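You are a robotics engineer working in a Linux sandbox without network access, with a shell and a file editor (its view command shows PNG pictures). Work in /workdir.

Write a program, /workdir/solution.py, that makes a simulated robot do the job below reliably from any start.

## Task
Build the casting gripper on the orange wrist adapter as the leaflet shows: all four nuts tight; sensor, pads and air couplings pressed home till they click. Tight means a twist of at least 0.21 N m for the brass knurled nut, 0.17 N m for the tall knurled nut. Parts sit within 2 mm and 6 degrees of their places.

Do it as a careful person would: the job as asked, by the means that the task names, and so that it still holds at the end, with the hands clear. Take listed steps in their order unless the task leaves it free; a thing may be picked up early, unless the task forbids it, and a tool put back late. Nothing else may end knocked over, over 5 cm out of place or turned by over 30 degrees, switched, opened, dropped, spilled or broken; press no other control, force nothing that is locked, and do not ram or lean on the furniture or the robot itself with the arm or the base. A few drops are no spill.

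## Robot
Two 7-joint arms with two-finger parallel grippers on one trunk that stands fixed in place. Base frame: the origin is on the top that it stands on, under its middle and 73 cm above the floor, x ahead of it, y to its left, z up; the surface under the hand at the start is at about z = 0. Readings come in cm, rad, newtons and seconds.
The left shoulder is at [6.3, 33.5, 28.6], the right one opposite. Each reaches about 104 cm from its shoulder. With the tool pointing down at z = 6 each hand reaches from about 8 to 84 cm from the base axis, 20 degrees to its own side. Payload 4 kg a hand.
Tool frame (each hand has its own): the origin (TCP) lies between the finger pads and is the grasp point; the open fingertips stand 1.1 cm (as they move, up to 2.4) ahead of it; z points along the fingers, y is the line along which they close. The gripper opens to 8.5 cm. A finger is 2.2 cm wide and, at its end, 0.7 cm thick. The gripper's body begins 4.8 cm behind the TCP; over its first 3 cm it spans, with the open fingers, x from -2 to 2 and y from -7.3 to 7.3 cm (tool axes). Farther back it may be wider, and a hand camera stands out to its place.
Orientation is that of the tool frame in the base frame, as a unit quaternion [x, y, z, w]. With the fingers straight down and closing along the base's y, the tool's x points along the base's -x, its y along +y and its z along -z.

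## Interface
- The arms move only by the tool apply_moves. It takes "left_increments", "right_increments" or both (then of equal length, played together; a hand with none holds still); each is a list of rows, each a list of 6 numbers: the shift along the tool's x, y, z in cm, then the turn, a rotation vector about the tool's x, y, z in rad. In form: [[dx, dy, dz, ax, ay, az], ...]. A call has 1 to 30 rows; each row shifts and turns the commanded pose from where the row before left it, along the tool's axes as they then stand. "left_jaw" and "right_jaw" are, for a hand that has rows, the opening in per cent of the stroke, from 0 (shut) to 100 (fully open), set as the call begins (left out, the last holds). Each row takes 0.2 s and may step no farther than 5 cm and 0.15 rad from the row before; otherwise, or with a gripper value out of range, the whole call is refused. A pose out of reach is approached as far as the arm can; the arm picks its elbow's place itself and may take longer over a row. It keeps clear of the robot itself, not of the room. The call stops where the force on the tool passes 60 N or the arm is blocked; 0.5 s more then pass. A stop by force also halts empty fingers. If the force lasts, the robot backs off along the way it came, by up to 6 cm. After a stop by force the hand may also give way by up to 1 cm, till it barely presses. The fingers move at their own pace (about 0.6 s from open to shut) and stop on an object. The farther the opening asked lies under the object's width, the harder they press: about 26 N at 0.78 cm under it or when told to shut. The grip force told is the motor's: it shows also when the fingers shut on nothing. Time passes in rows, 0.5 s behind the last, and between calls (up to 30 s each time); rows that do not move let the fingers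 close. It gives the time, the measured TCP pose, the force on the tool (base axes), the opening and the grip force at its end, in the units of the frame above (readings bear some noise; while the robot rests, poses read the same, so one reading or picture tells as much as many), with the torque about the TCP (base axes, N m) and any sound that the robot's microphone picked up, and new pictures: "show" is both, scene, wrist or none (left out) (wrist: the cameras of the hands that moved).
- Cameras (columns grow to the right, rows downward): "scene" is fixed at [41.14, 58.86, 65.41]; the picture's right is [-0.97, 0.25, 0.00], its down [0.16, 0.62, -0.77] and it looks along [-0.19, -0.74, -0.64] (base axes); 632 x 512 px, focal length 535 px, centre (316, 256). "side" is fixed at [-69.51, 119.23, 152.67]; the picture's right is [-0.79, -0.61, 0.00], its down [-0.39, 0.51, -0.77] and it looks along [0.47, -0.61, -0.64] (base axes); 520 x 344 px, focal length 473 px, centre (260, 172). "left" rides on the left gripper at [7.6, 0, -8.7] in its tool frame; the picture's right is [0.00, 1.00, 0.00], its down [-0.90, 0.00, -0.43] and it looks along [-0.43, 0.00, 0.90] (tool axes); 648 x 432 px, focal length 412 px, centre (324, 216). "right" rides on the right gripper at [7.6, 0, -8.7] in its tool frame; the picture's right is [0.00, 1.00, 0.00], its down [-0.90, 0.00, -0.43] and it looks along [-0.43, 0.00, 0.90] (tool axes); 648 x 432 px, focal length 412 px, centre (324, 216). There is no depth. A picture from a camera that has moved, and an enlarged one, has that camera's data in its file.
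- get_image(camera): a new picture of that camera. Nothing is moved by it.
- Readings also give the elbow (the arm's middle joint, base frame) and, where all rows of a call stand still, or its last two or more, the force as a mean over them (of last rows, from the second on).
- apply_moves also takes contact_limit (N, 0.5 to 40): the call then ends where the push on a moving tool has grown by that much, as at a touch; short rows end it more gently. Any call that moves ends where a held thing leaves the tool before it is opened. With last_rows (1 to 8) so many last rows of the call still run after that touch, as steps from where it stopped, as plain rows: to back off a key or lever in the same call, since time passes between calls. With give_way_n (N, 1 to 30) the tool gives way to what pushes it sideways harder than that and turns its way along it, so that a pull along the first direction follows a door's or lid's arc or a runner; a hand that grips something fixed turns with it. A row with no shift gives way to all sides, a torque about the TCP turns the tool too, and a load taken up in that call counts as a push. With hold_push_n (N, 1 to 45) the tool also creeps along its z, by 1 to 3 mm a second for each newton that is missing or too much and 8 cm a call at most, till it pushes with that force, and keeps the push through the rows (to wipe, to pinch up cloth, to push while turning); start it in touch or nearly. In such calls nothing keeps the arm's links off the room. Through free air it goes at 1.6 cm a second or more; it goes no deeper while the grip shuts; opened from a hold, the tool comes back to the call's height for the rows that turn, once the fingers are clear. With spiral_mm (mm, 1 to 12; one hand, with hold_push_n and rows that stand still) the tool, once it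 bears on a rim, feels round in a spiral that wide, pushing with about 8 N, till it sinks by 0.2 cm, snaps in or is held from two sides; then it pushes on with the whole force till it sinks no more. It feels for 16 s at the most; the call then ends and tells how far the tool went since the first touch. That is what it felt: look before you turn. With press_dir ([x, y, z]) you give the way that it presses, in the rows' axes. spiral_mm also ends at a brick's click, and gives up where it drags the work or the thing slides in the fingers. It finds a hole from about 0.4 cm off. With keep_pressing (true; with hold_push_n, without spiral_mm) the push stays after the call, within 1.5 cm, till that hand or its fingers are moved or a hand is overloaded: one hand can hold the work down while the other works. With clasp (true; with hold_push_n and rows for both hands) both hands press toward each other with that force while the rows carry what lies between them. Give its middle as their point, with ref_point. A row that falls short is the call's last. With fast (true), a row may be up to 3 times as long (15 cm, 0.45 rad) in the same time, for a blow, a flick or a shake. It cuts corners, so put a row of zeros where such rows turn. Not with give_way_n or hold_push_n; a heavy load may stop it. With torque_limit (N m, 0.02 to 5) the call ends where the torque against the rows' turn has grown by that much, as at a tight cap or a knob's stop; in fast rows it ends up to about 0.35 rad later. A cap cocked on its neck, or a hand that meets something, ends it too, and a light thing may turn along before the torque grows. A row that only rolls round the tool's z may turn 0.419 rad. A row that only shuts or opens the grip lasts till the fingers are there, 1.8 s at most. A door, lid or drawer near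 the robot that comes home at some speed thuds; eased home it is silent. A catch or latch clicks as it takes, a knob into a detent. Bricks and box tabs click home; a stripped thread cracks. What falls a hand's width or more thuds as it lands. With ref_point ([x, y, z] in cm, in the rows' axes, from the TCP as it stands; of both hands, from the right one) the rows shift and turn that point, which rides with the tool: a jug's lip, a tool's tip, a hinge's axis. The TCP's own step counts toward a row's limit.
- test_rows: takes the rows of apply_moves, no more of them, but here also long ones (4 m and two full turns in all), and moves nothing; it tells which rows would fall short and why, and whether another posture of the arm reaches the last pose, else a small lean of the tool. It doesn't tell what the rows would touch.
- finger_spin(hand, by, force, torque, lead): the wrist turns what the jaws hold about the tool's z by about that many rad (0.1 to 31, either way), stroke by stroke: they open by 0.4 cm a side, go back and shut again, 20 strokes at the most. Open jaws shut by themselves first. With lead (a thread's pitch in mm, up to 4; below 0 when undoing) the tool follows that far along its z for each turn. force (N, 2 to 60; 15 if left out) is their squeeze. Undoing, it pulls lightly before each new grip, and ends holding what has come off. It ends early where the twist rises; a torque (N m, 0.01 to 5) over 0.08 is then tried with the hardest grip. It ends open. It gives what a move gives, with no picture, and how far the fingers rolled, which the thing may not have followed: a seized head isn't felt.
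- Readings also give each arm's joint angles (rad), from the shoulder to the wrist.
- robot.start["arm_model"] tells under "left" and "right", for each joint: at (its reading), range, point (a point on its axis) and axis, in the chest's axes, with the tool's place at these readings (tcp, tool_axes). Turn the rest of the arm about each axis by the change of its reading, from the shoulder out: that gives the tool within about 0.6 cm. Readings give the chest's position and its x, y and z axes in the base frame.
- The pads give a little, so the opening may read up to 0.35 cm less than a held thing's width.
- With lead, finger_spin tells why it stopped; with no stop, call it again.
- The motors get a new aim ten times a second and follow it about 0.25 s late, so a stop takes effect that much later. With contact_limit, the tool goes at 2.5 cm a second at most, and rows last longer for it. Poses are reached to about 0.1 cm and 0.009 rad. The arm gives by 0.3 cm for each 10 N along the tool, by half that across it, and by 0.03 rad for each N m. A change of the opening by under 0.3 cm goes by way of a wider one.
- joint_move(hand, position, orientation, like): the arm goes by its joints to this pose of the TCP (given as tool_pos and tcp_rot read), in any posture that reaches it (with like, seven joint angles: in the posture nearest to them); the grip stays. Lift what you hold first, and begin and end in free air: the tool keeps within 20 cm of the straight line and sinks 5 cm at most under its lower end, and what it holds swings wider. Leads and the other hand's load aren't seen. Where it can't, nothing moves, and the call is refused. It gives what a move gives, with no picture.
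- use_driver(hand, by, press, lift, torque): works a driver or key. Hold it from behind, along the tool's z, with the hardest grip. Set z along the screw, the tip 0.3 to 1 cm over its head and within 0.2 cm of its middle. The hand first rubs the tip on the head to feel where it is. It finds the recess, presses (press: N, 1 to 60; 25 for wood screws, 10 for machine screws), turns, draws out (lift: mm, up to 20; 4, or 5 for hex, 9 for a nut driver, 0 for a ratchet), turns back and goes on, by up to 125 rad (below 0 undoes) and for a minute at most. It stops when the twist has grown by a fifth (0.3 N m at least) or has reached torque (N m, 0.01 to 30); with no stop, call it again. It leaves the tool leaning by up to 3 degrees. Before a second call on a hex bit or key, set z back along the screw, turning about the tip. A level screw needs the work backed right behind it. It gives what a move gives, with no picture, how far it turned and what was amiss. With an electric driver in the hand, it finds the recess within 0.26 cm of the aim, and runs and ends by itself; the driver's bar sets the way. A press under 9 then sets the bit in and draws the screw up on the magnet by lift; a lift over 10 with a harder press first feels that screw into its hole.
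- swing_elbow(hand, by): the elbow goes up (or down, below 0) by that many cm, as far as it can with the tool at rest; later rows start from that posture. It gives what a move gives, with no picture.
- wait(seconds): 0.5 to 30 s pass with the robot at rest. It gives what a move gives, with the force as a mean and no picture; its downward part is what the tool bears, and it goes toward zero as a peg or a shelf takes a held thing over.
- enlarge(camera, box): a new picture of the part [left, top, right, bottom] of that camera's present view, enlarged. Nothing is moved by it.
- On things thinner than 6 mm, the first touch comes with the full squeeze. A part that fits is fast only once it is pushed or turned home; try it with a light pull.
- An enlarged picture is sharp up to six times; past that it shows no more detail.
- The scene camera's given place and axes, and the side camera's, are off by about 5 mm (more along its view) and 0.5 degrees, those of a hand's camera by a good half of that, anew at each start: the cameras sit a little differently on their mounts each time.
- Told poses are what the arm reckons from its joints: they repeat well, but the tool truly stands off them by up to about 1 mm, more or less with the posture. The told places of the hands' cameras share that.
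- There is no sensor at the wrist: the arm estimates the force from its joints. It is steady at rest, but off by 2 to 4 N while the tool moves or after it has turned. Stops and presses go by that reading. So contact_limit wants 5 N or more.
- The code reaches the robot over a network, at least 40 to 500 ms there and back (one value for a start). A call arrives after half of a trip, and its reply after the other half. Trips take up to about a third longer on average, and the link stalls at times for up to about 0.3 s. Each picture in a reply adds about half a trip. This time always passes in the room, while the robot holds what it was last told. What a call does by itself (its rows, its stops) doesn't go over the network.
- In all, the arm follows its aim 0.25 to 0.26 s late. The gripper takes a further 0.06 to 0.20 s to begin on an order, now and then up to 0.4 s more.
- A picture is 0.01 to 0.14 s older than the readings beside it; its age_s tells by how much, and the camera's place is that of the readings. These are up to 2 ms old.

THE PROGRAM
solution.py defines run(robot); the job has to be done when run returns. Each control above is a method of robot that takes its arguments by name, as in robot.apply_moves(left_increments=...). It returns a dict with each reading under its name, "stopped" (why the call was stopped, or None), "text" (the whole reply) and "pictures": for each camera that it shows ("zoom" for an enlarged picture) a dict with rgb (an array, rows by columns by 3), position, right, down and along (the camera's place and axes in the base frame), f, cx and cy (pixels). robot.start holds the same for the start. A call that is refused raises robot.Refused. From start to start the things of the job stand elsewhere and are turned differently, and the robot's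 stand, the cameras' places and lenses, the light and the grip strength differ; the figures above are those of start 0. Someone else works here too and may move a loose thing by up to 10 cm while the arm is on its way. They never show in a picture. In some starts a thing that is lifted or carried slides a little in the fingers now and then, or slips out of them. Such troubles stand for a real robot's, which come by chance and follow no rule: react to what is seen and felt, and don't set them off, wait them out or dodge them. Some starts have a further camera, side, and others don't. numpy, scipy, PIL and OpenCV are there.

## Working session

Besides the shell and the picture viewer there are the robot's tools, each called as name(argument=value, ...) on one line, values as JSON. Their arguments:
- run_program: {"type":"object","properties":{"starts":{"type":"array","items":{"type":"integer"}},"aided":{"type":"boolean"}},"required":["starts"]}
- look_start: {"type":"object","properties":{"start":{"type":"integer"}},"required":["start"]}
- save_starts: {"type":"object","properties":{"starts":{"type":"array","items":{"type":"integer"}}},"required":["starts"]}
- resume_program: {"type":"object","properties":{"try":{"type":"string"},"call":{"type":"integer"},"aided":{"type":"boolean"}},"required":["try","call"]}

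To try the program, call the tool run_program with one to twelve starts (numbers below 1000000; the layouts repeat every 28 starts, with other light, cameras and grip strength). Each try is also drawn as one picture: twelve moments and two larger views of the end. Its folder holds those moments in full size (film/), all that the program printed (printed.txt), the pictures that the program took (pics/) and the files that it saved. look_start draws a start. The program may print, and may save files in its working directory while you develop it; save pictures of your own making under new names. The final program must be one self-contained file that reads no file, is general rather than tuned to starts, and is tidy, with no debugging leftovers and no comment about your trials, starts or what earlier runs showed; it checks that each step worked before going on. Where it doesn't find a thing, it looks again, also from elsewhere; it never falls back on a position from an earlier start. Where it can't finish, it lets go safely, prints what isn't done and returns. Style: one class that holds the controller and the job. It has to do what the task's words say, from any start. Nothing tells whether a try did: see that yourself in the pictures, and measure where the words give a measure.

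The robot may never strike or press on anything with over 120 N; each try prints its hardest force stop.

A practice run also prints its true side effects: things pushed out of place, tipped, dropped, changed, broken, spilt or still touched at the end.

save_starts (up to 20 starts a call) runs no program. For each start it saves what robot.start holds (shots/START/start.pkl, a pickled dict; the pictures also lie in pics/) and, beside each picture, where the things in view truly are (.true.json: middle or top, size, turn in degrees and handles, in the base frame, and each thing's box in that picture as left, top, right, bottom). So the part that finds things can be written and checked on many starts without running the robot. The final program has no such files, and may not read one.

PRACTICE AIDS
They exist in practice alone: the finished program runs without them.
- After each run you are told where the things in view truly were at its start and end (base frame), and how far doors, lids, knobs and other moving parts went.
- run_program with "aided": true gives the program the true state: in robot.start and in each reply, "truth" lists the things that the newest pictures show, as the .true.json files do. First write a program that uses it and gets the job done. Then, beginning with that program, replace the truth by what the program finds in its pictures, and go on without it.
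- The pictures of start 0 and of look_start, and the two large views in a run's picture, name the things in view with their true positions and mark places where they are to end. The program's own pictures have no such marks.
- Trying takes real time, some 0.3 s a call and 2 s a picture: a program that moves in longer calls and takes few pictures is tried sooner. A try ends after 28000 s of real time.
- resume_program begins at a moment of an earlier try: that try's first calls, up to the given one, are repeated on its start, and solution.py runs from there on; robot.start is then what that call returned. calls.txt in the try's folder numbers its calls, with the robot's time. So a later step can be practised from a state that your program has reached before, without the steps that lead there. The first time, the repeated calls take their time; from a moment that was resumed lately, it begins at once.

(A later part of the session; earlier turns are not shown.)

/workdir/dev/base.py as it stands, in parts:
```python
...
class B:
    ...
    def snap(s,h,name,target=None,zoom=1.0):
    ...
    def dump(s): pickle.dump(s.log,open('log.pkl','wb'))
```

View /workdir/pics/a.png

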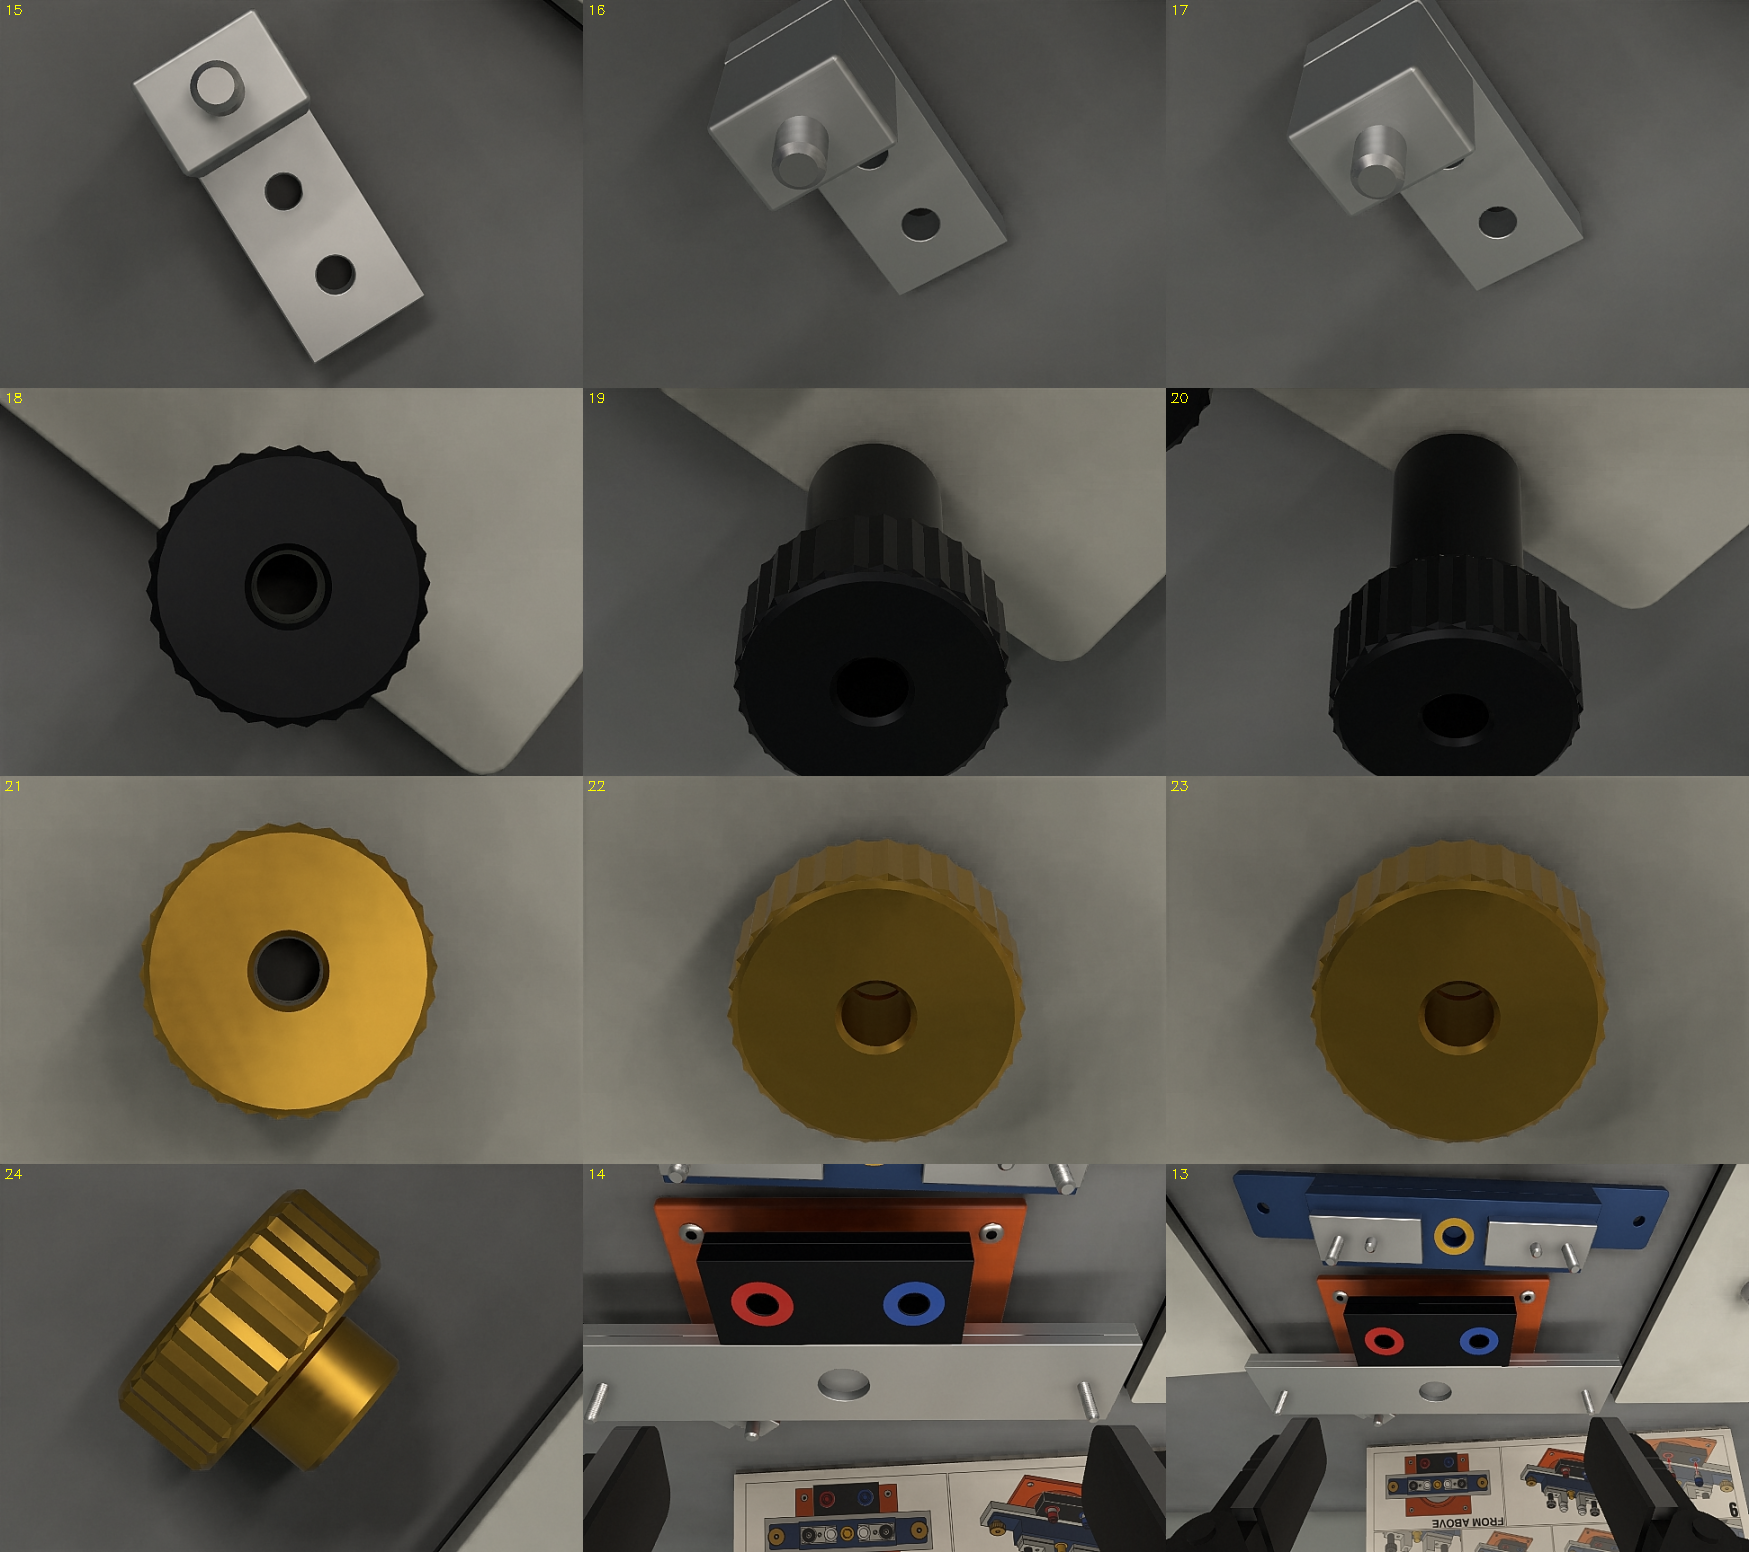

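View /workdir/pics/b.png

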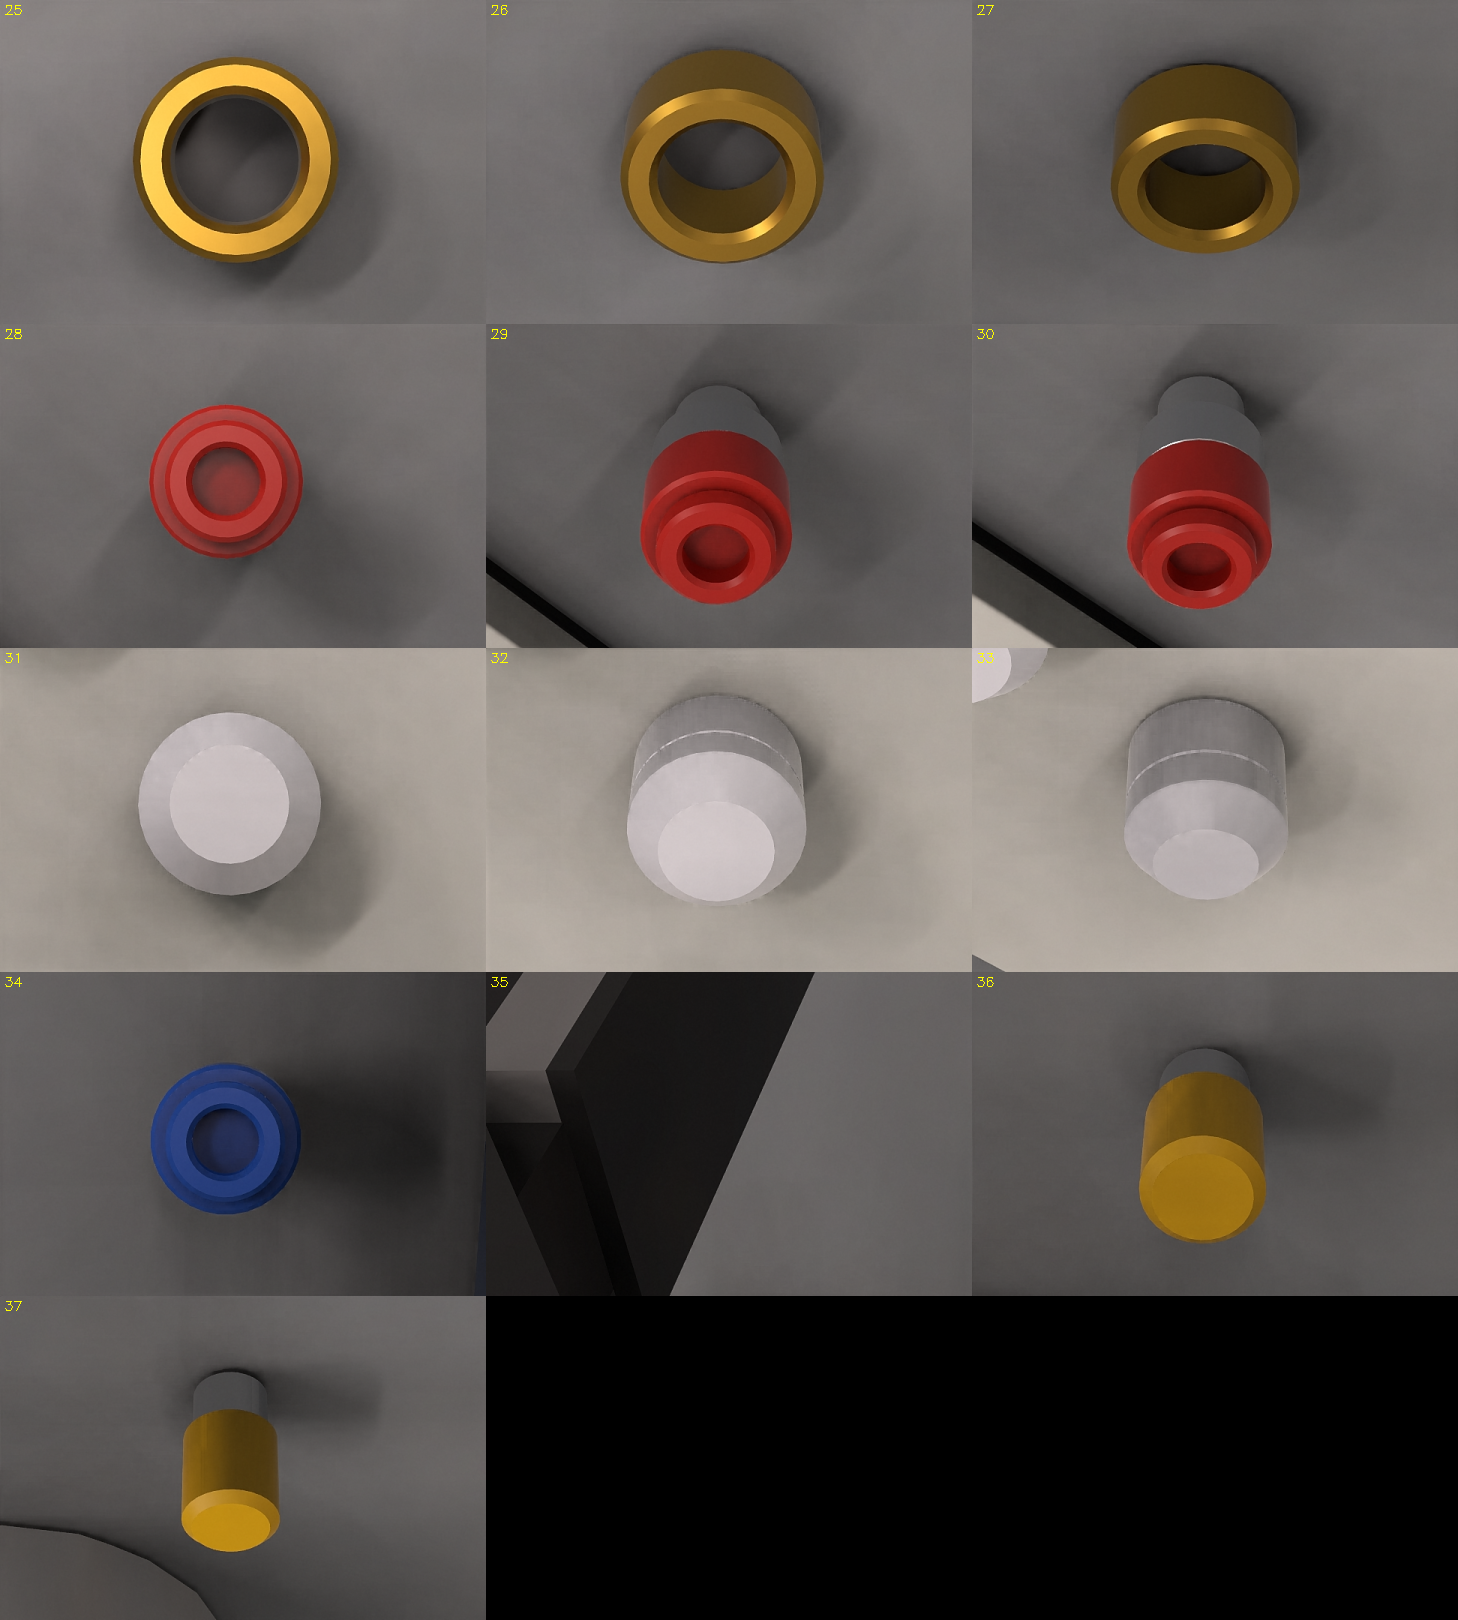

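```bash
cd /workdir; cat > dev/kin.py <<'E'
import numpy as np
from scipy.spatial.transform import Rotation as Rot
def rot(v):
    a=np.sqrt(v@v)
    if a<1e-12: return np.eye(3)
    x,y,z=v/a; K=np.array([[0,-z,y],[z,0,-x],[-y,x,0]])
    return np.eye(3)+np.sin(a)*K+(1-np.cos(a))*K@K
class Arm:
    def __init__(s,start,h):
        m=start['arm_model'][h]; C=np.array(start['chest axes']).T; c=np.array(start['chest position'])
        s.at=np.array(m['at']); s.P=np.array(m['point'])@C.T+c; s.A=np.array(m['axis'])@C.T; s.A/=np.linalg.norm(s.A,axis=1)[:,None]
        s.tcp=C@m['tcp']+c; s.R=C@np.array(m['tool_axes']).T; s.lim=np.array(m['range'])
    def fk(s,q):
        R=np.eye(3);t=np.zeros(3);P=[];A=[]
        for i in range(7):
            P.append(R@s.P[i]+t);A.append(R@s.A[i])
            Ri=rot(s.A[i]*(q[i]-s.at[i])); t=t+R@(s.P[i]-Ri@s.P[i]); R=R@Ri
        return R@s.tcp+t,R@s.R,np.array(P),np.array(A)
E
python3 - <<'E'
import sys,pickle; sys.path.insert(0,'dev')
from kin import *
np.set_printoptions(precision=3,suppress=True,linewidth=150)
st=pickle.load(open('shots/0/start.pkl','rb'))
L=pickle.load(open('runs/004_start0/log.pkl','rb'))
for h in('left','right'):
    a=Arm(st,h); p,R,P,A=a.fk(np.zeros(7)); print(h,p,R,P,A,sep='\n')
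for l in L[::3]:
    h=l['hand'];a=Arm(st,h);r=l['last']
    p,R,P,A=a.fk(r[h+'_joint angles'])
    Rm=Rot.from_quat(r[h+'_tcp_rot']).as_matrix()
    pic=l['pic'];C=np.array([pic['right'],pic['down'],pic['along']]).T
    print(h,p-r[h+'_tool_pos'],Rot.from_matrix(R.T@Rm).as_rotvec(),'cam',Rm.T@(pic['position']-np.array(r[h+'_tool_pos'])),(Rm.T@C)[:,2])
print({k:type(v) for k,v in L[0]['last'].items()})
for s in range(0,40,3):
    st=pickle.load(open(f'shots/{s}/start.pkl','rb'))
    print(s,st['left_tool_pos'],st['right_tool_pos'],np.array(st['left_joint angles']).round(1),np.array(st['right_joint angles']).round(1),st['chest position'],[st['pictures'][c]['f'] for c in('left','right')],st['pictures']['left']['rgb'].shape)
E
```

```text
left
[  5.981  32.859 133.043]
[[-1.  0. -0.]
 [-0. -1.  0.]
 [-0.  0.  1.]]
[[  5.997  32.992  15.75 ]
 [  5.998  33.526  28.58 ]
 [  5.995  34.167  49.624]
 [  5.988  33.53   70.656]
 [  5.985  32.893  91.501]
 [  5.988  32.878 102.093]
 [  5.98   32.858 118.833]]
[[ 0.  0. -1.]
 [-0.  1.  0.]
 [-0.  0.  1.]
 [-0.  1. -0.]
 [-0.  0.  1.]
 [-0.  1. -0.]
 [-0.  0.  1.]]
right
[  6.024 -32.88  133.043]
[[-1.  0. -0.]
 [-0. -1.  0.]
 [-0.  0.  1.]]
[[  6.023 -33.008  15.75 ]
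 [  6.027 -33.542  28.58 ]
 [  6.024 -34.182  49.618]
 [  6.021 -33.548  70.655]
 [  6.015 -32.911  91.494]
 [  6.018 -32.892 102.093]
 [  6.022 -32.876 118.833]]
[[ 0.  0.  1.]
 [-0.  1.  0.]
 [ 0. -0. -1.]
 [-0.  1. -0.]
 [ 0.  0. -1.]
 [-0.  1.  0.]
 [ 0. -0. -1.]]
right [ 0.025 -0.03  -0.004] [ 0.001 -0.001 -0.002] cam [ 7.597  0.01  -8.776] [-0.426  0.003  0.904]
right [ 0.001  0.015 -0.011] [-0.001 -0.001  0.002] cam [ 7.682  0.087 -8.766] [-0.428  0.002  0.904]
right [ 0.031 -0.018  0.039] [-0.001  0.001 -0.   ] cam [ 7.727  0.051 -8.746] [-0.431 -0.001  0.902]
right [0.007 0.041 0.026] [-0.    -0.    -0.001] cam [ 7.578  0.116 -8.783] [-0.428 -0.002  0.904]
right [-0.013  0.015 -0.01 ] [ 0.002 -0.001  0.   ] cam [ 7.791  0.07  -8.688] [-0.429  0.003  0.903]
right [ 0.006 -0.019 -0.015] [-0.     0.    -0.001] cam [ 7.764  0.018 -8.66 ] [-0.431  0.     0.902]
right [ 0.041 -0.02  -0.021] [-0.001 -0.    -0.001] cam [ 7.755  0.052 -8.707] [-0.429 -0.001  0.903]
right [0.046 0.046 0.018] [ 0.001 -0.001  0.002] cam [ 7.731  0.03  -8.74 ] [-0.432  0.     0.902]
right [0.033 0.01  0.032] [-0.001  0.001  0.001] cam [ 7.759  0.075 -8.718] [-0.433 -0.003  0.901]
left [ 0.048 -0.036  0.035] [0.001 0.    0.   ] cam [ 7.623 -0.117 -8.632] [-0.429 -0.001  0.903]
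left [-0.064  0.044 -0.051] [ 0.    -0.     0.002] cam [ 7.676 -0.142 -8.636] [-0.431  0.002  0.902]
left [-0.032 -0.018  0.019] [-0.001  0.001  0.001] cam [ 7.663 -0.137 -8.647] [-0.43  -0.001  0.903]
left [-0.03  -0.01   0.047] [ 0.    -0.     0.001] cam [ 7.573 -0.129 -8.614] [-0.43   0.001  0.903]
{'stopped': <class 'NoneType'>, 'text': <class 'str'>, 't': <class 'float'>, 'left_tool_pos': <class 'list'>, 'left_tcp_rot': <class 'list'>, 'left_ft_force': <class 'list'>, 'left_torque': <class 'list'>, 'left_grip_width': <class 'float'>, 'left_grip_force': <class 'float'>, 'left_joint angles': <class 'list'>, 'left_elbow': <class 'list'>, 'right_tool_pos': <class 'list'>, 'right_tcp_rot': <class 'list'>, 'right_ft_force': <class 'list'>, 'right_torque': <class 'list'>, 'right_grip_width': <class 'float'>, 'right_grip_force': <class 'float'>, 'right_joint angles': <class 'list'>, 'right_elbow': <class 'list'>, "right joints allow a turn about the tool's z of": <class 'list'>, 'chest position': <class 'list'>, 'chest axes': <class 'list'>, 'truth': <class 'list'>}
0 [45.71, 5.02, 37.68] [47.3, -39.31, 31.03] [ 0.5  0.4 -0.1  1.1  0.1  1.6  2.5] [ 0.7  0.4  1.2  1.6 -0.4  1.4 -2.6] [0.01, -0.01, 28.58] [412.0, 412.0] (432, 648, 3)
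3 [45.82, -3.81, 37.62] [46.17, -59.09, 31.85] [ 0.8  0.6  0.   0.8 -0.   1.7  2.4] [-0.2  0.4  0.6  1.3 -0.2  1.5 -2.4] [-0.0, -0.01, 28.58] [412.0, 412.0] (432, 648, 3)
6 [45.66, -4.87, 37.66] [16.95, -66.26, 31.48] [ 0.8  0.6  0.2  0.8 -0.1  1.7  2.4] [-0.8  0.1  0.6  1.7 -0.1  1.3 -1.8] [0.0, 0.01, 28.58] [412.0, 412.0] (432, 648, 3)
9 [42.39, 65.36, 28.63] [36.87, 7.5, 32.42] [-0.5  0.4  0.4  1.4 -0.2  1.4 -2.3] [ 1.   0.5  0.1  1.2 -0.   1.5  2.3] [0.0, -0.03, 28.59] [412.0, 412.0] (432, 648, 3)
12 [45.41, -7.22, 37.64] [37.82, -50.02, 32.43] [ 0.8  0.7  0.1  0.7 -0.1  1.8  2.4] [-0.   0.1  0.5  1.7 -0.1  1.3 -2.6] [0.0, 0.0, 28.58] [412.0, 412.0] (432, 648, 3)
15 [45.76, -3.89, 37.68] [37.63, -55.85, 31.7] [ 0.8  0.6  0.2  0.8 -0.1  1.7  2.4] [-0.3  0.2  0.4  1.6 -0.1  1.3 -2.4] [0.0, -0.01, 28.57] [412.0, 412.0] (432, 648, 3)
18 [45.71, -4.93, 37.63] [6.2, -67.63, 36.3] [ 0.8  0.6  0.1  0.8 -0.   1.7  2.4] [-1.5  0.1  0.1  1.6 -0.   1.5 -1.6] [0.01, 0.0, 28.58] [412.0, 412.0] (432, 648, 3)
21 [45.53, 6.36, 36.53] [33.35, -31.6, 37.51] [ 0.4  0.4 -0.3  1.2  0.1  1.6  2.5] [ 1.6 -0.4  1.1  1.8  0.4  1.6  2.6] [0.0, 0.01, 28.59] [412.0, 412.0] (432, 648, 3)
24 [39.84, 23.15, 29.82] [43.6, -14.6, 28.11] [ 2.4 -0.7  1.3  1.8  0.7  1.6  2. ] [-0.   0.4 -0.7  1.6  0.2  1.3  2.5] [0.01, -0.01, 28.56] [412.0, 412.0] (432, 648, 3)
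27 [45.98, -1.25, 37.63] [20.83, -78.11, 28.27] [ 0.6  0.5 -0.2  0.9  0.1  1.7  2.4] [-1.   0.4  0.4  1.4 -0.2  1.3 -1.7] [-0.01, 0.01, 28.59] [412.0, 412.0] (432, 648, 3)
30 [45.84, -3.28, 37.66] [6.79, -80.48, 27.62] [ 0.6  0.6 -0.2  0.8  0.1  1.7  2.3] [-1.4  0.4  0.3  1.4 -0.1  1.3 -1.5] [-0.0, -0.01, 28.57] [412.0, 412.0] (432, 648, 3)
33 [45.95, -2.41, 37.62] [6.47, -80.17, 27.45] [ 0.7  0.6  0.   0.9 -0.   1.7  2.4] [-1.5  0.4  0.2  1.4 -0.1  1.3 -1.5] [-0.0, 0.0, 28.58] [412.0, 412.0] (432, 648, 3)
36 [45.78, -4.27, 37.68] [47.88, -48.09, 27.43] [ 0.8  0.6  0.1  0.8 -0.   1.7  2.4] [ 0.2  0.4  0.8  1.6 -0.3  1.3 -2.5] [-0.0, -0.01, 28.59] [412.0, 412.0] (432, 648, 3)
39 [48.69, 35.83, 34.96] [37.47, -2.88, 33.04] [ 0.6  0.4  1.1  1.4 -0.3  1.5 -2.7] [ 0.7  0.3 -0.1  1.4  0.   1.4  2.4] [0.01, 0.01, 28.59] [412.0, 412.0] (432, 648, 3)
```

```bash
cd /workdir; python3 - <<'E'
import sys,pickle; sys.path.insert(0,'dev')
from kin import *
np.set_printoptions(precision=3,suppress=True,linewidth=150)
L=pickle.load(open('runs/004_start0/log.pkl','rb'))
for h in('right','left'):
    A=[];b=[]
    for i,l in enumerate(L):
        if l['hand']!=h: continue
        r=l['last'];Rm=Rot.from_quat(r[h+'_tcp_rot']).as_matrix();pic=l['pic']
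        A.append(np.hstack([Rm,np.eye(3)]));b.append(pic['position']-np.array(r[h+'_tool_pos']))
        C=np.array([pic['right'],pic['down'],pic['along']]).T
        print(i,np.array(r[h+'_tool_pos']),Rm.T@b[-1],(Rm.T@C)[:,2],(Rm.T@C)[:,0],pic['age_s'],r[h+'_ft_force'])
    x=np.linalg.lstsq(np.vstack(A),np.hstack(b),rcond=None)[0];print(x,(np.vstack(A)@x-np.hstack(b)).std())
for s in range(0,12):
    st=pickle.load(open(f'shots/{s}/start.pkl','rb'))
    for h in('left','right'):
        Rm=Rot.from_quat(st[h+'_tcp_rot']).as_matrix();pic=st['pictures'][h]
        print(h,Rm.T@(pic['position']-np.array(st[h+'_tool_pos'])),Rm.T@pic['along'],end=' ')
    print()
E
```

```text
0 [ 30.89 -16.52  18.95] [ 7.597  0.01  -8.776] [-0.426  0.003  0.904] [-0.001  1.    -0.004] 0.038 [1.9, -1.1, 0.4]
1 [ 31.09 -16.53  19.01] [ 7.571  0.092 -8.725] [-0.431 -0.     0.902] [-0.001  1.    -0.   ] 0.022 [0.7, -0.5, -1.2]
2 [ 31.03 -16.48  19.  ] [ 7.56   0.032 -8.741] [-0.43   0.     0.903] [-0.001  1.    -0.001] 0.04 [2.1, -1.3, -2.0]
3 [ 31.1  -16.52  19.05] [ 7.682  0.087 -8.766] [-0.428  0.002  0.904] [ 0.004  1.    -0.   ] 0.053 [-0.1, -0.7, -0.9]
4 [ 30.98 -16.49  18.94] [ 7.701  0.022 -8.764] [-0.428  0.     0.904] [0.001 1.    0.   ] 0.024 [-1.5, 0.2, 1.0]
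5 [ 30.99 -16.61  18.97] [ 7.715  0.006 -8.75 ] [-0.43  -0.002  0.903] [0.002 1.    0.002] 0.028 [-1.8, -0.2, 2.2]
6 [ 30.93 -16.72  18.96] [ 7.727  0.051 -8.746] [-0.431 -0.001  0.902] [0.    1.    0.001] 0.031 [-1.3, -0.3, 1.9]
7 [ 31.   -16.5   19.04] [ 7.757  0.068 -8.718] [-0.432 -0.001  0.902] [-0.001  1.     0.001] 0.045 [-0.8, -0.3, 0.1]
8 [ 34.11 -16.44  15.83] [ 7.72   0.112 -8.728] [-0.433 -0.001  0.901] [-0.003  1.     0.   ] 0.04 [-1.6, 0.5, 0.8]
9 [ 24.34 -16.49  16.22] [ 7.578  0.116 -8.783] [-0.428 -0.002  0.904] [-0.     1.     0.002] 0.041 [1.0, -1.6, 0.7]
10 [ 24.38 -16.48  16.23] [ 7.624  0.091 -8.778] [-0.429 -0.     0.903] [-0.  1.  0.] 0.044 [1.0, -1.3, 1.0]
11 [ 24.48 -16.07  16.36] [ 7.64   0.059 -8.725] [-0.431  0.001  0.903] [ 0.001  1.    -0.001] 0.031 [-0.1, -2.0, 1.0]
12 [ 34.2  -16.47  27.9 ] [ 7.791  0.07  -8.688] [-0.429  0.003  0.903] [ 0.     1.    -0.003] 0.028 [-1.3, -0.8, -0.2]
13 [ 22.8  -16.38  17.98] [ 7.618  0.077 -8.758] [-0.428  0.     0.904] [0.001 1.    0.   ] 0.022 [-0.6, -0.8, 0.9]
14 [ 22.8  -16.38  17.98] [ 7.605  0.087 -8.764] [-0.428  0.     0.904] [0.001 1.    0.   ] 0.034 [-0.6, -0.8, 0.9]
15 [ 23.43 -57.62  10.35] [ 7.764  0.018 -8.66 ] [-0.431  0.     0.902] [-0.001  1.    -0.001] 0.038 [-1.3, 0.6, 1.0]
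16 [ 20.37 -54.47  10.58] [ 7.74  -0.001 -8.775] [-0.432 -0.001  0.902] [-0.001  1.     0.   ] 0.044 [0.1, -2.2, 1.2]
17 [ 19.9  -54.13  10.57] [ 7.726  0.035 -8.761] [-0.431  0.     0.902] [0.001 1.    0.   ] 0.03 [-0.1, -1.7, 1.4]
18 [ 37.71 -49.92  11.3 ] [ 7.755  0.052 -8.707] [-0.429 -0.001  0.903] [-0.     1.     0.002] 0.03 [-1.1, 0.9, 0.8]
19 [ 34.77 -46.66  11.71] [ 7.728  0.007 -8.726] [-0.43   0.     0.903] [0.001 1.    0.   ] 0.046 [-1.3, -1.2, 1.0]
20 [ 32.67 -44.48  11.92] [ 7.719  0.076 -8.763] [-0.429 -0.001  0.903] [0.003 1.    0.003] 0.027 [-1.1, -1.7, 0.6]
21 [ 27.97 -41.5   10.3 ] [ 7.731  0.03  -8.74 ] [-0.432  0.     0.902] [ 0.  1. -0.] 0.027 [-0.8, -0.2, 1.3]
22 [ 25.78 -39.17  10.9 ] [ 7.715  0.03  -8.749] [-0.43  -0.001  0.903] [0.001 1.    0.002] 0.045 [-2.7, -1.4, 1.0]
23 [ 25.78 -39.18  10.89] [ 7.723  0.037 -8.759] [-0.43  -0.001  0.903] [0.001 1.    0.002] 0.045 [-2.6, -1.5, 1.1]
24 [ 13.69 -44.46   9.12] [ 7.759  0.075 -8.718] [-0.433 -0.003  0.901] [0.    1.    0.003] 0.052 [0.3, -1.4, 1.6]
[ 7.636 -0.004 -8.62  -0.03   0.088  0.131] 0.0251855264918019
25 [38.59 19.49  8.32] [ 7.739 -0.146 -8.655] [-0.434 -0.002  0.901] [0.001 1.    0.003] 0.016 [-2.4, 0.2, -2.5]
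26 [35.35 22.67  9.13] [ 7.625 -0.135 -8.602] [-0.431 -0.003  0.902] [0.    1.    0.003] 0.023 [-1.6, 0.9, -1.4]
27 [33.21 24.86  9.17] [ 7.623 -0.117 -8.632] [-0.429 -0.001  0.903] [0.001 1.    0.001] 0.027 [-1.9, 0.7, -0.9]
28 [33.43 15.68  9.56] [ 7.693 -0.113 -8.61 ] [-0.434  0.     0.901] [-0.  1. -0.] 0.042 [-3.0, 0.0, -2.6]
29 [30.46 18.94 10.13] [ 7.622 -0.121 -8.617] [-0.429 -0.002  0.903] [0.002 1.    0.003] 0.048 [-1.6, 0.2, -2.0]
30 [29.07 20.33 10.26] [ 7.676 -0.142 -8.636] [-0.431  0.002  0.902] [ 0.002  1.    -0.001] 0.04 [-2.4, 0.2, -1.3]
31 [30.47  3.05 10.32] [ 7.609 -0.094 -8.714] [-0.432 -0.003  0.902] [-0.001  1.     0.003] 0.027 [-4.2, 0.2, -2.4]
32 [27.59  6.1  11.03] [ 7.626 -0.127 -8.618] [-0.428 -0.001  0.904] [0.002 1.    0.002] 0.034 [-1.9, 0.7, -2.1]
33 [24.87  8.96 11.2 ] [ 7.663 -0.137 -8.647] [-0.43  -0.001  0.903] [0.001 1.    0.002] 0.032 [-1.2, 0.3, -0.9]
34 [ 18.36 -15.05   9.94] [ 7.571 -0.089 -8.673] [-0.433  0.001  0.901] [ 0.002  1.    -0.001] 0.032 [-3.9, -0.5, -2.1]
35 [ 18.39 -15.06  10.28] [ 7.531 -0.066 -8.658] [-0.431 -0.002  0.902] [-0.001  1.     0.001] 0.037 [-4.5, -1.0, -2.6]
36 [ 10.67 -23.76   9.76] [ 7.573 -0.129 -8.614] [-0.43   0.001  0.903] [0.002 1.    0.   ] 0.037 [-3.2, 0.1, -2.0]
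37 [ 10.42 -17.13  12.07] [ 7.57  -0.085 -8.614] [-0.43   0.     0.903] [0.001 1.    0.   ] 0.028 [-2.0, 0.8, -2.6]
[ 7.657  0.003 -8.623 -0.089 -0.098  0.014] 0.028076437132238608
left [ 7.73  -0.035 -8.62 ] [-0.43  -0.     0.903] right [ 7.635  0.115 -8.731] [-0.429 -0.001  0.903] 
left [ 7.71 -0.12 -8.63] [-0.43   0.001  0.903] right [ 7.66   0.068 -8.76 ] [-0.431  0.001  0.902] 
left [ 7.61 -0.12 -8.62] [-0.43  -0.001  0.903] right [ 7.72  0.02 -8.74] [-0.43  -0.002  0.903] 
left [ 7.57  -0.085 -8.64 ] [-0.43  -0.002  0.903] right [ 7.69  -0.025 -8.74 ] [-0.43  -0.002  0.903] 
left [ 7.66  -0.135 -8.63 ] [-0.432 -0.     0.902] right [ 7.693  0.055 -8.755] [-0.431 -0.     0.903] 
left [ 7.55  -0.067 -8.64 ] [-0.429 -0.     0.903] right [ 7.65  -0.015 -8.71 ] [-0.43  -0.002  0.903] 
left [ 7.64  -0.125 -8.62 ] [-0.431 -0.     0.903] right [ 7.76  0.02 -8.73] [-0.431  0.     0.902] 
left [ 7.577  0.045 -8.645] [-0.432 -0.     0.902] right [ 7.59  -0.068 -8.71 ] [-0.431 -0.     0.902] 
left [ 7.64  0.08 -8.63] [-0.43   0.001  0.903] right [ 7.53  -0.015 -8.76 ] [-0.429  0.     0.903] 
left [ 7.5    0.085 -8.63 ] [-0.43  -0.     0.903] right [ 7.59 -0.11 -8.72] [-0.43   0.001  0.903] 
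left [ 7.58  0.06 -8.64] [-0.432 -0.002  0.902] right [ 7.565 -0.09  -8.77 ] [-0.43  -0.001  0.903] 
left [ 7.679  0.109 -8.61 ] [-0.431  0.     0.902] right [ 7.53  0.   -8.72] [-0.431  0.002  0.902] 
```

```bash
cd /workdir; cat dev/base.py dev/kin.py > solution.py; cat >> solution.py <<'E'
import time
def run(robot):
    np.set_printoptions(precision=3,suppress=True,linewidth=150)
    b=B(robot); h='right'; arm=Arm(robot.start,h)
    def rep(tag,r):
        b.last=r
        print(tag,'t',r['t'],np.array(r[h+'_tool_pos']),np.array(r[h+'_tcp_rot']),np.array(r[h+'_joint angles']),r[h+'_ft_force'],r['stopped'])
    def jm(q):
        p,R,_,_=arm.fk(np.array(q)); t=time.time()
        try:
            r=robot.joint_move(hand=h,position=[float(v) for v in p],orientation=[float(v) for v in Rot.from_matrix(R).as_quat()],like=[float(v) for v in q])
            print('want',p,Rot.from_matrix(R).as_quat(),q); rep('jm %.2f'%(time.time()-t),r); return r
        except robot.Refused as e: print('refused',e)
    r=jm([0.0,0.2,0,1.75,0,1.19,0.0]); print(r['text'])
    jm([0.0,0.2,0,1.75,0,1.19,2.5])
    jm([0.0,0.2,0,1.75,0,1.19,-2.5])
    jm([0.0,0.22,0,1.75,0,1.17,-2.5])
    jm([-0.8,0.4,0,1.6,0,1.14,0.5])
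    jm([0.0,0.2,0,1.75,0,1.19,0.0])
    Z=[0,0,0,0,0,0]
    for rows in ([Z],[Z],[[2,0,0,0,0,0]],[Z],[[-2,0,0,0,0,0]],[Z],[[0,2,0,0,0,0]],[[0,-2,0,0,0,0]],[[0,0,4,0,0,0]]*3,[Z]*3,[[0.05,0,0,0,0,0]],[[0.05,0,0,0,0,0]],[[0.05,0,0,0,0,0]],[[-0.05,0,0,0,0,0]],[[-0.05,0,0,0,0,0]],[[-0.05,0,0,0,0,0]],[[0,0.05,0,0,0,0]],[[0,0.05,0,0,0,0]],[[0,-0.05,0,0,0,0]],[[0,-0.05,0,0,0,0]],
        [[0,0,0,0,0,0.4]]*4,[[0,0,0,0,0,-0.4]]*8,[[0,0,0,0,0,0.4]]*4,[[0,4,0,0,0,0]]*6,[[4,0,0,0,0,0]]*4,[[0,-4,0,0,0,0]]*6,[[-4,0,0,0,0,0]]*4):
        t=time.time(); r=robot.apply_moves(right_increments=rows); rep(f'{len(rows)}x{rows[0]} {time.time()-t:.2f}',r)
    t=time.time(); r=robot.wait(seconds=20); print('wait',time.time()-t); rep('w',r)
    t=time.time(); r=robot.test_rows(right_increments=[[60,0,0,0,0,0],[0,0,0,0,0,3]]); print('test',time.time()-t,r)
    t=time.time(); r=robot.get_image(camera='right'); print('img',time.time()-t)
    t=time.time(); r=robot.apply_moves(right_increments=[Z],show='wrist'); print('img2',time.time()-t, r['pictures'].keys())
    for j in (50,20,0,10,12,100):
        r=robot.apply_moves(right_increments=[Z],right_jaw=j); print(j,r['t'],r['right_grip_width'],r['right_grip_force'],r['right_tool_pos'])
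        b.last=r; b.snap(h,f'jaw{j}')
    b.dump()
E
```

```text
(no output)
```

run_program(starts=[0])

```text
start 0: the program ran to its end; ended at 123 s after 49 calls; force stops 0; side effects: none; picture: runs/005_start0/film.png
truly, at the start (base frame, cm): centring ring middle [36.3, 21.7, 0.6], turned -144.0 degrees; gripper body middle [23.5, -16.5, 3.2], turned -92.0 degrees; gripper finger middle [21.2, -55.4, 2.2], turned -14.0 degrees; gripper finger middle [41.9, -24.7, 3.0], turned -44.0 degrees; part sensor middle [10.6, -25.0, 1.4], turned 65.0 degrees; blue air coupling middle [18.0, -13.0, 1.7], turned -71.0 degrees; red air coupling middle [31.3, 18.0, 1.7], turned -124.0 degrees; brass knurled nut middle [25.8, -39.3, 2.5], turned -38.0 degrees; brass knurled nut middle [11.6, -42.2, 1.3], turned -86.0 degrees; tall knurled nut middle [35.6, -47.6, 3.4], turned -14.0 degrees; tall knurled nut middle [30.1, -46.7, 3.4], turned -158.0 degrees; nylon finger pad middle [28.4, 5.2, 2.6], turned 135.0 degrees; nylon finger pad middle [23.8, 5.7, 2.6], turned 160.0 degrees; leaflet middle [60.3, -5.3, 13.3], turned -85.0 degrees; parts board middle [26.2, -41.4, 0.8], turned -84.0 degrees; parts board middle [30.4, 6.7, 0.8], turned -90.0 degrees
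truly, at the end (base frame, cm): centring ring middle [36.3, 21.7, 0.6], turned -144.0 degrees; gripper body middle [23.5, -16.5, 3.2], turned -92.0 degrees; gripper finger middle [21.2, -55.4, 2.2], turned -14.0 degrees; gripper finger middle [41.9, -24.7, 3.0], turned -44.0 degrees; part sensor middle [10.6, -25.0, 1.4], turned 65.0 degrees; blue air coupling middle [18.0, -13.0, 1.7], turned -71.0 degrees; red air coupling middle [31.3, 18.0, 1.7], turned -124.0 degrees; brass knurled nut middle [25.8, -39.3, 2.5], turned -38.0 degrees; brass knurled nut middle [11.6, -42.2, 1.3], turned -86.0 degrees; tall knurled nut middle [35.6, -47.6, 3.4], turned -14.0 degrees; tall knurled nut middle [30.1, -46.7, 3.4], turned -158.0 degrees; nylon finger pad middle [28.4, 5.2, 2.6], turned 135.0 degrees; nylon finger pad middle [23.8, 5.7, 2.6], turned 160.0 degrees; parts board middle [26.2, -41.4, 0.8], turned -84.0 degrees; leaflet middle [60.3, -5.3, 13.3], turned -85.0 degrees; parts board middle [30.4, 6.7, 0.8], turned -90.0 degrees
4, -0.2, -2.1] None
1x[0, 0.05, 0, 0, 0, 0] 0.98 t 66.9 [ 43.67 -32.98  15.22] [ 1.    -0.001  0.     0.001] [-0.003  0.363 -0.003  1.97   0.005  0.808 -0.005] [2.2, -0.4, -1.9] None
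1x[0, -0.05, 0, 0, 0, 0] 1.00 t 68.0 [ 43.67 -32.98  15.22] [ 1.    -0.001  0.     0.001] [-0.003  0.363 -0.003  1.97   0.005  0.808 -0.005] [2.2, -0.3, -2.0] None
1x[0, -0.05, 0, 0, 0, 0] 0.99 t 69.1 [ 43.68 -32.86  15.22] [ 1.    -0.001  0.     0.001] [-0.002  0.365 -0.003  1.969  0.005  0.808 -0.007] [1.7, -0.7, -1.7] None
4x[0, 0, 0, 0, 0, 0.4] 1.93 t 71.2 [ 43.65 -32.8   15.22] [-0.696  0.718 -0.002  0.003] [ 0.831  0.6    1.223  2.007 -0.681  1.016 -0.878] [0.1, 0.1, -1.1] None
8x[0, 0, 0, 0, 0, -0.4] 3.70 t 74.4 [ 43.67 -32.88  15.28] [0.696 0.718 0.002 0.001] [-0.778  0.681 -1.192  1.948  0.744  1.04   0.85 ] [0.1, -0.9, -1.0] None
4x[0, 0, 0, 0, 0, 0.4] 1.96 t 76.5 [ 43.7  -32.88  15.28] [ 1.    -0.002  0.001  0.   ] [ 0.003  0.361  0.005  1.97  -0.003  0.808  0.   ] [1.8, -1.8, -3.4] None
6x[0, 4, 0, 0, 0, 0] 2.99 t 79.4 [ 43.74 -56.82  15.23] [1.    0.    0.    0.001] [-0.518  0.492  0.066  1.749 -0.037  0.902  0.6  ] [1.9, -0.1, -2.1] None
4x[4, 0, 0, 0, 0, 0] 2.11 t 81.8 [ 59.58 -56.97  15.26] [1.    0.    0.    0.001] [-0.389  0.782  0.066  1.189 -0.049  1.173  0.456] [0.8, 0.2, -1.3] None
6x[0, -4, 0, 0, 0, 0] 2.38 t 83.9 [ 59.57 -32.9   15.3 ] [1.    0.    0.    0.003] [ 0.037  0.668  0.058  1.412 -0.035  1.061  0.026] [2.7, -0.7, -1.8] None
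4x[-4, 0, 0, 0, 0, 0] 2.14 t 86.4 [ 43.72 -32.81  15.16] [1.    0.    0.    0.001] [ 0.038  0.365  0.047  1.97  -0.021  0.806  0.021] [2.8, -0.7, -1.7] None
wait 14.732865810394287
w t 107.3 [ 43.73 -32.82  15.18] [1.    0.    0.    0.001] [ 0.038  0.365  0.047  1.97  -0.021  0.806  0.021] [1.8, -0.4, -2.5] None
test 1.7238869667053223 {'stopped': None, 'text': 'right hand would fall short: row 1, 2 (row 1: joint 4 at its end (1 is at the shoulder); short by 26.1 cm and 0.0 rad; no clear posture reaches the last pose from here)', 'right hand would fall short': 'row 1, 2 (row 1: joint 4 at its end (1 is at the shoulder); short by 26.1 cm and 0.0 rad; no clear posture reaches the last pose from here)', 'pictures': {}}
img 1.104485034942627
img2 1.8282041549682617 dict_keys(['right'])
50 111.2 4.32 0.0 [43.73, -32.82, 15.18]
20 113.1 1.73 0.1 [43.73, -32.82, 15.18]
0 115.2 0.0 20.8 [43.73, -32.82, 15.18]
10 117.2 0.79 0.1 [43.73, -32.82, 15.18]
12 119.4 1.01 0.2 [43.73, -32.82, 15.17]
100 121.9 8.52 0.1 [43.73, -32.82, 15.17]
```

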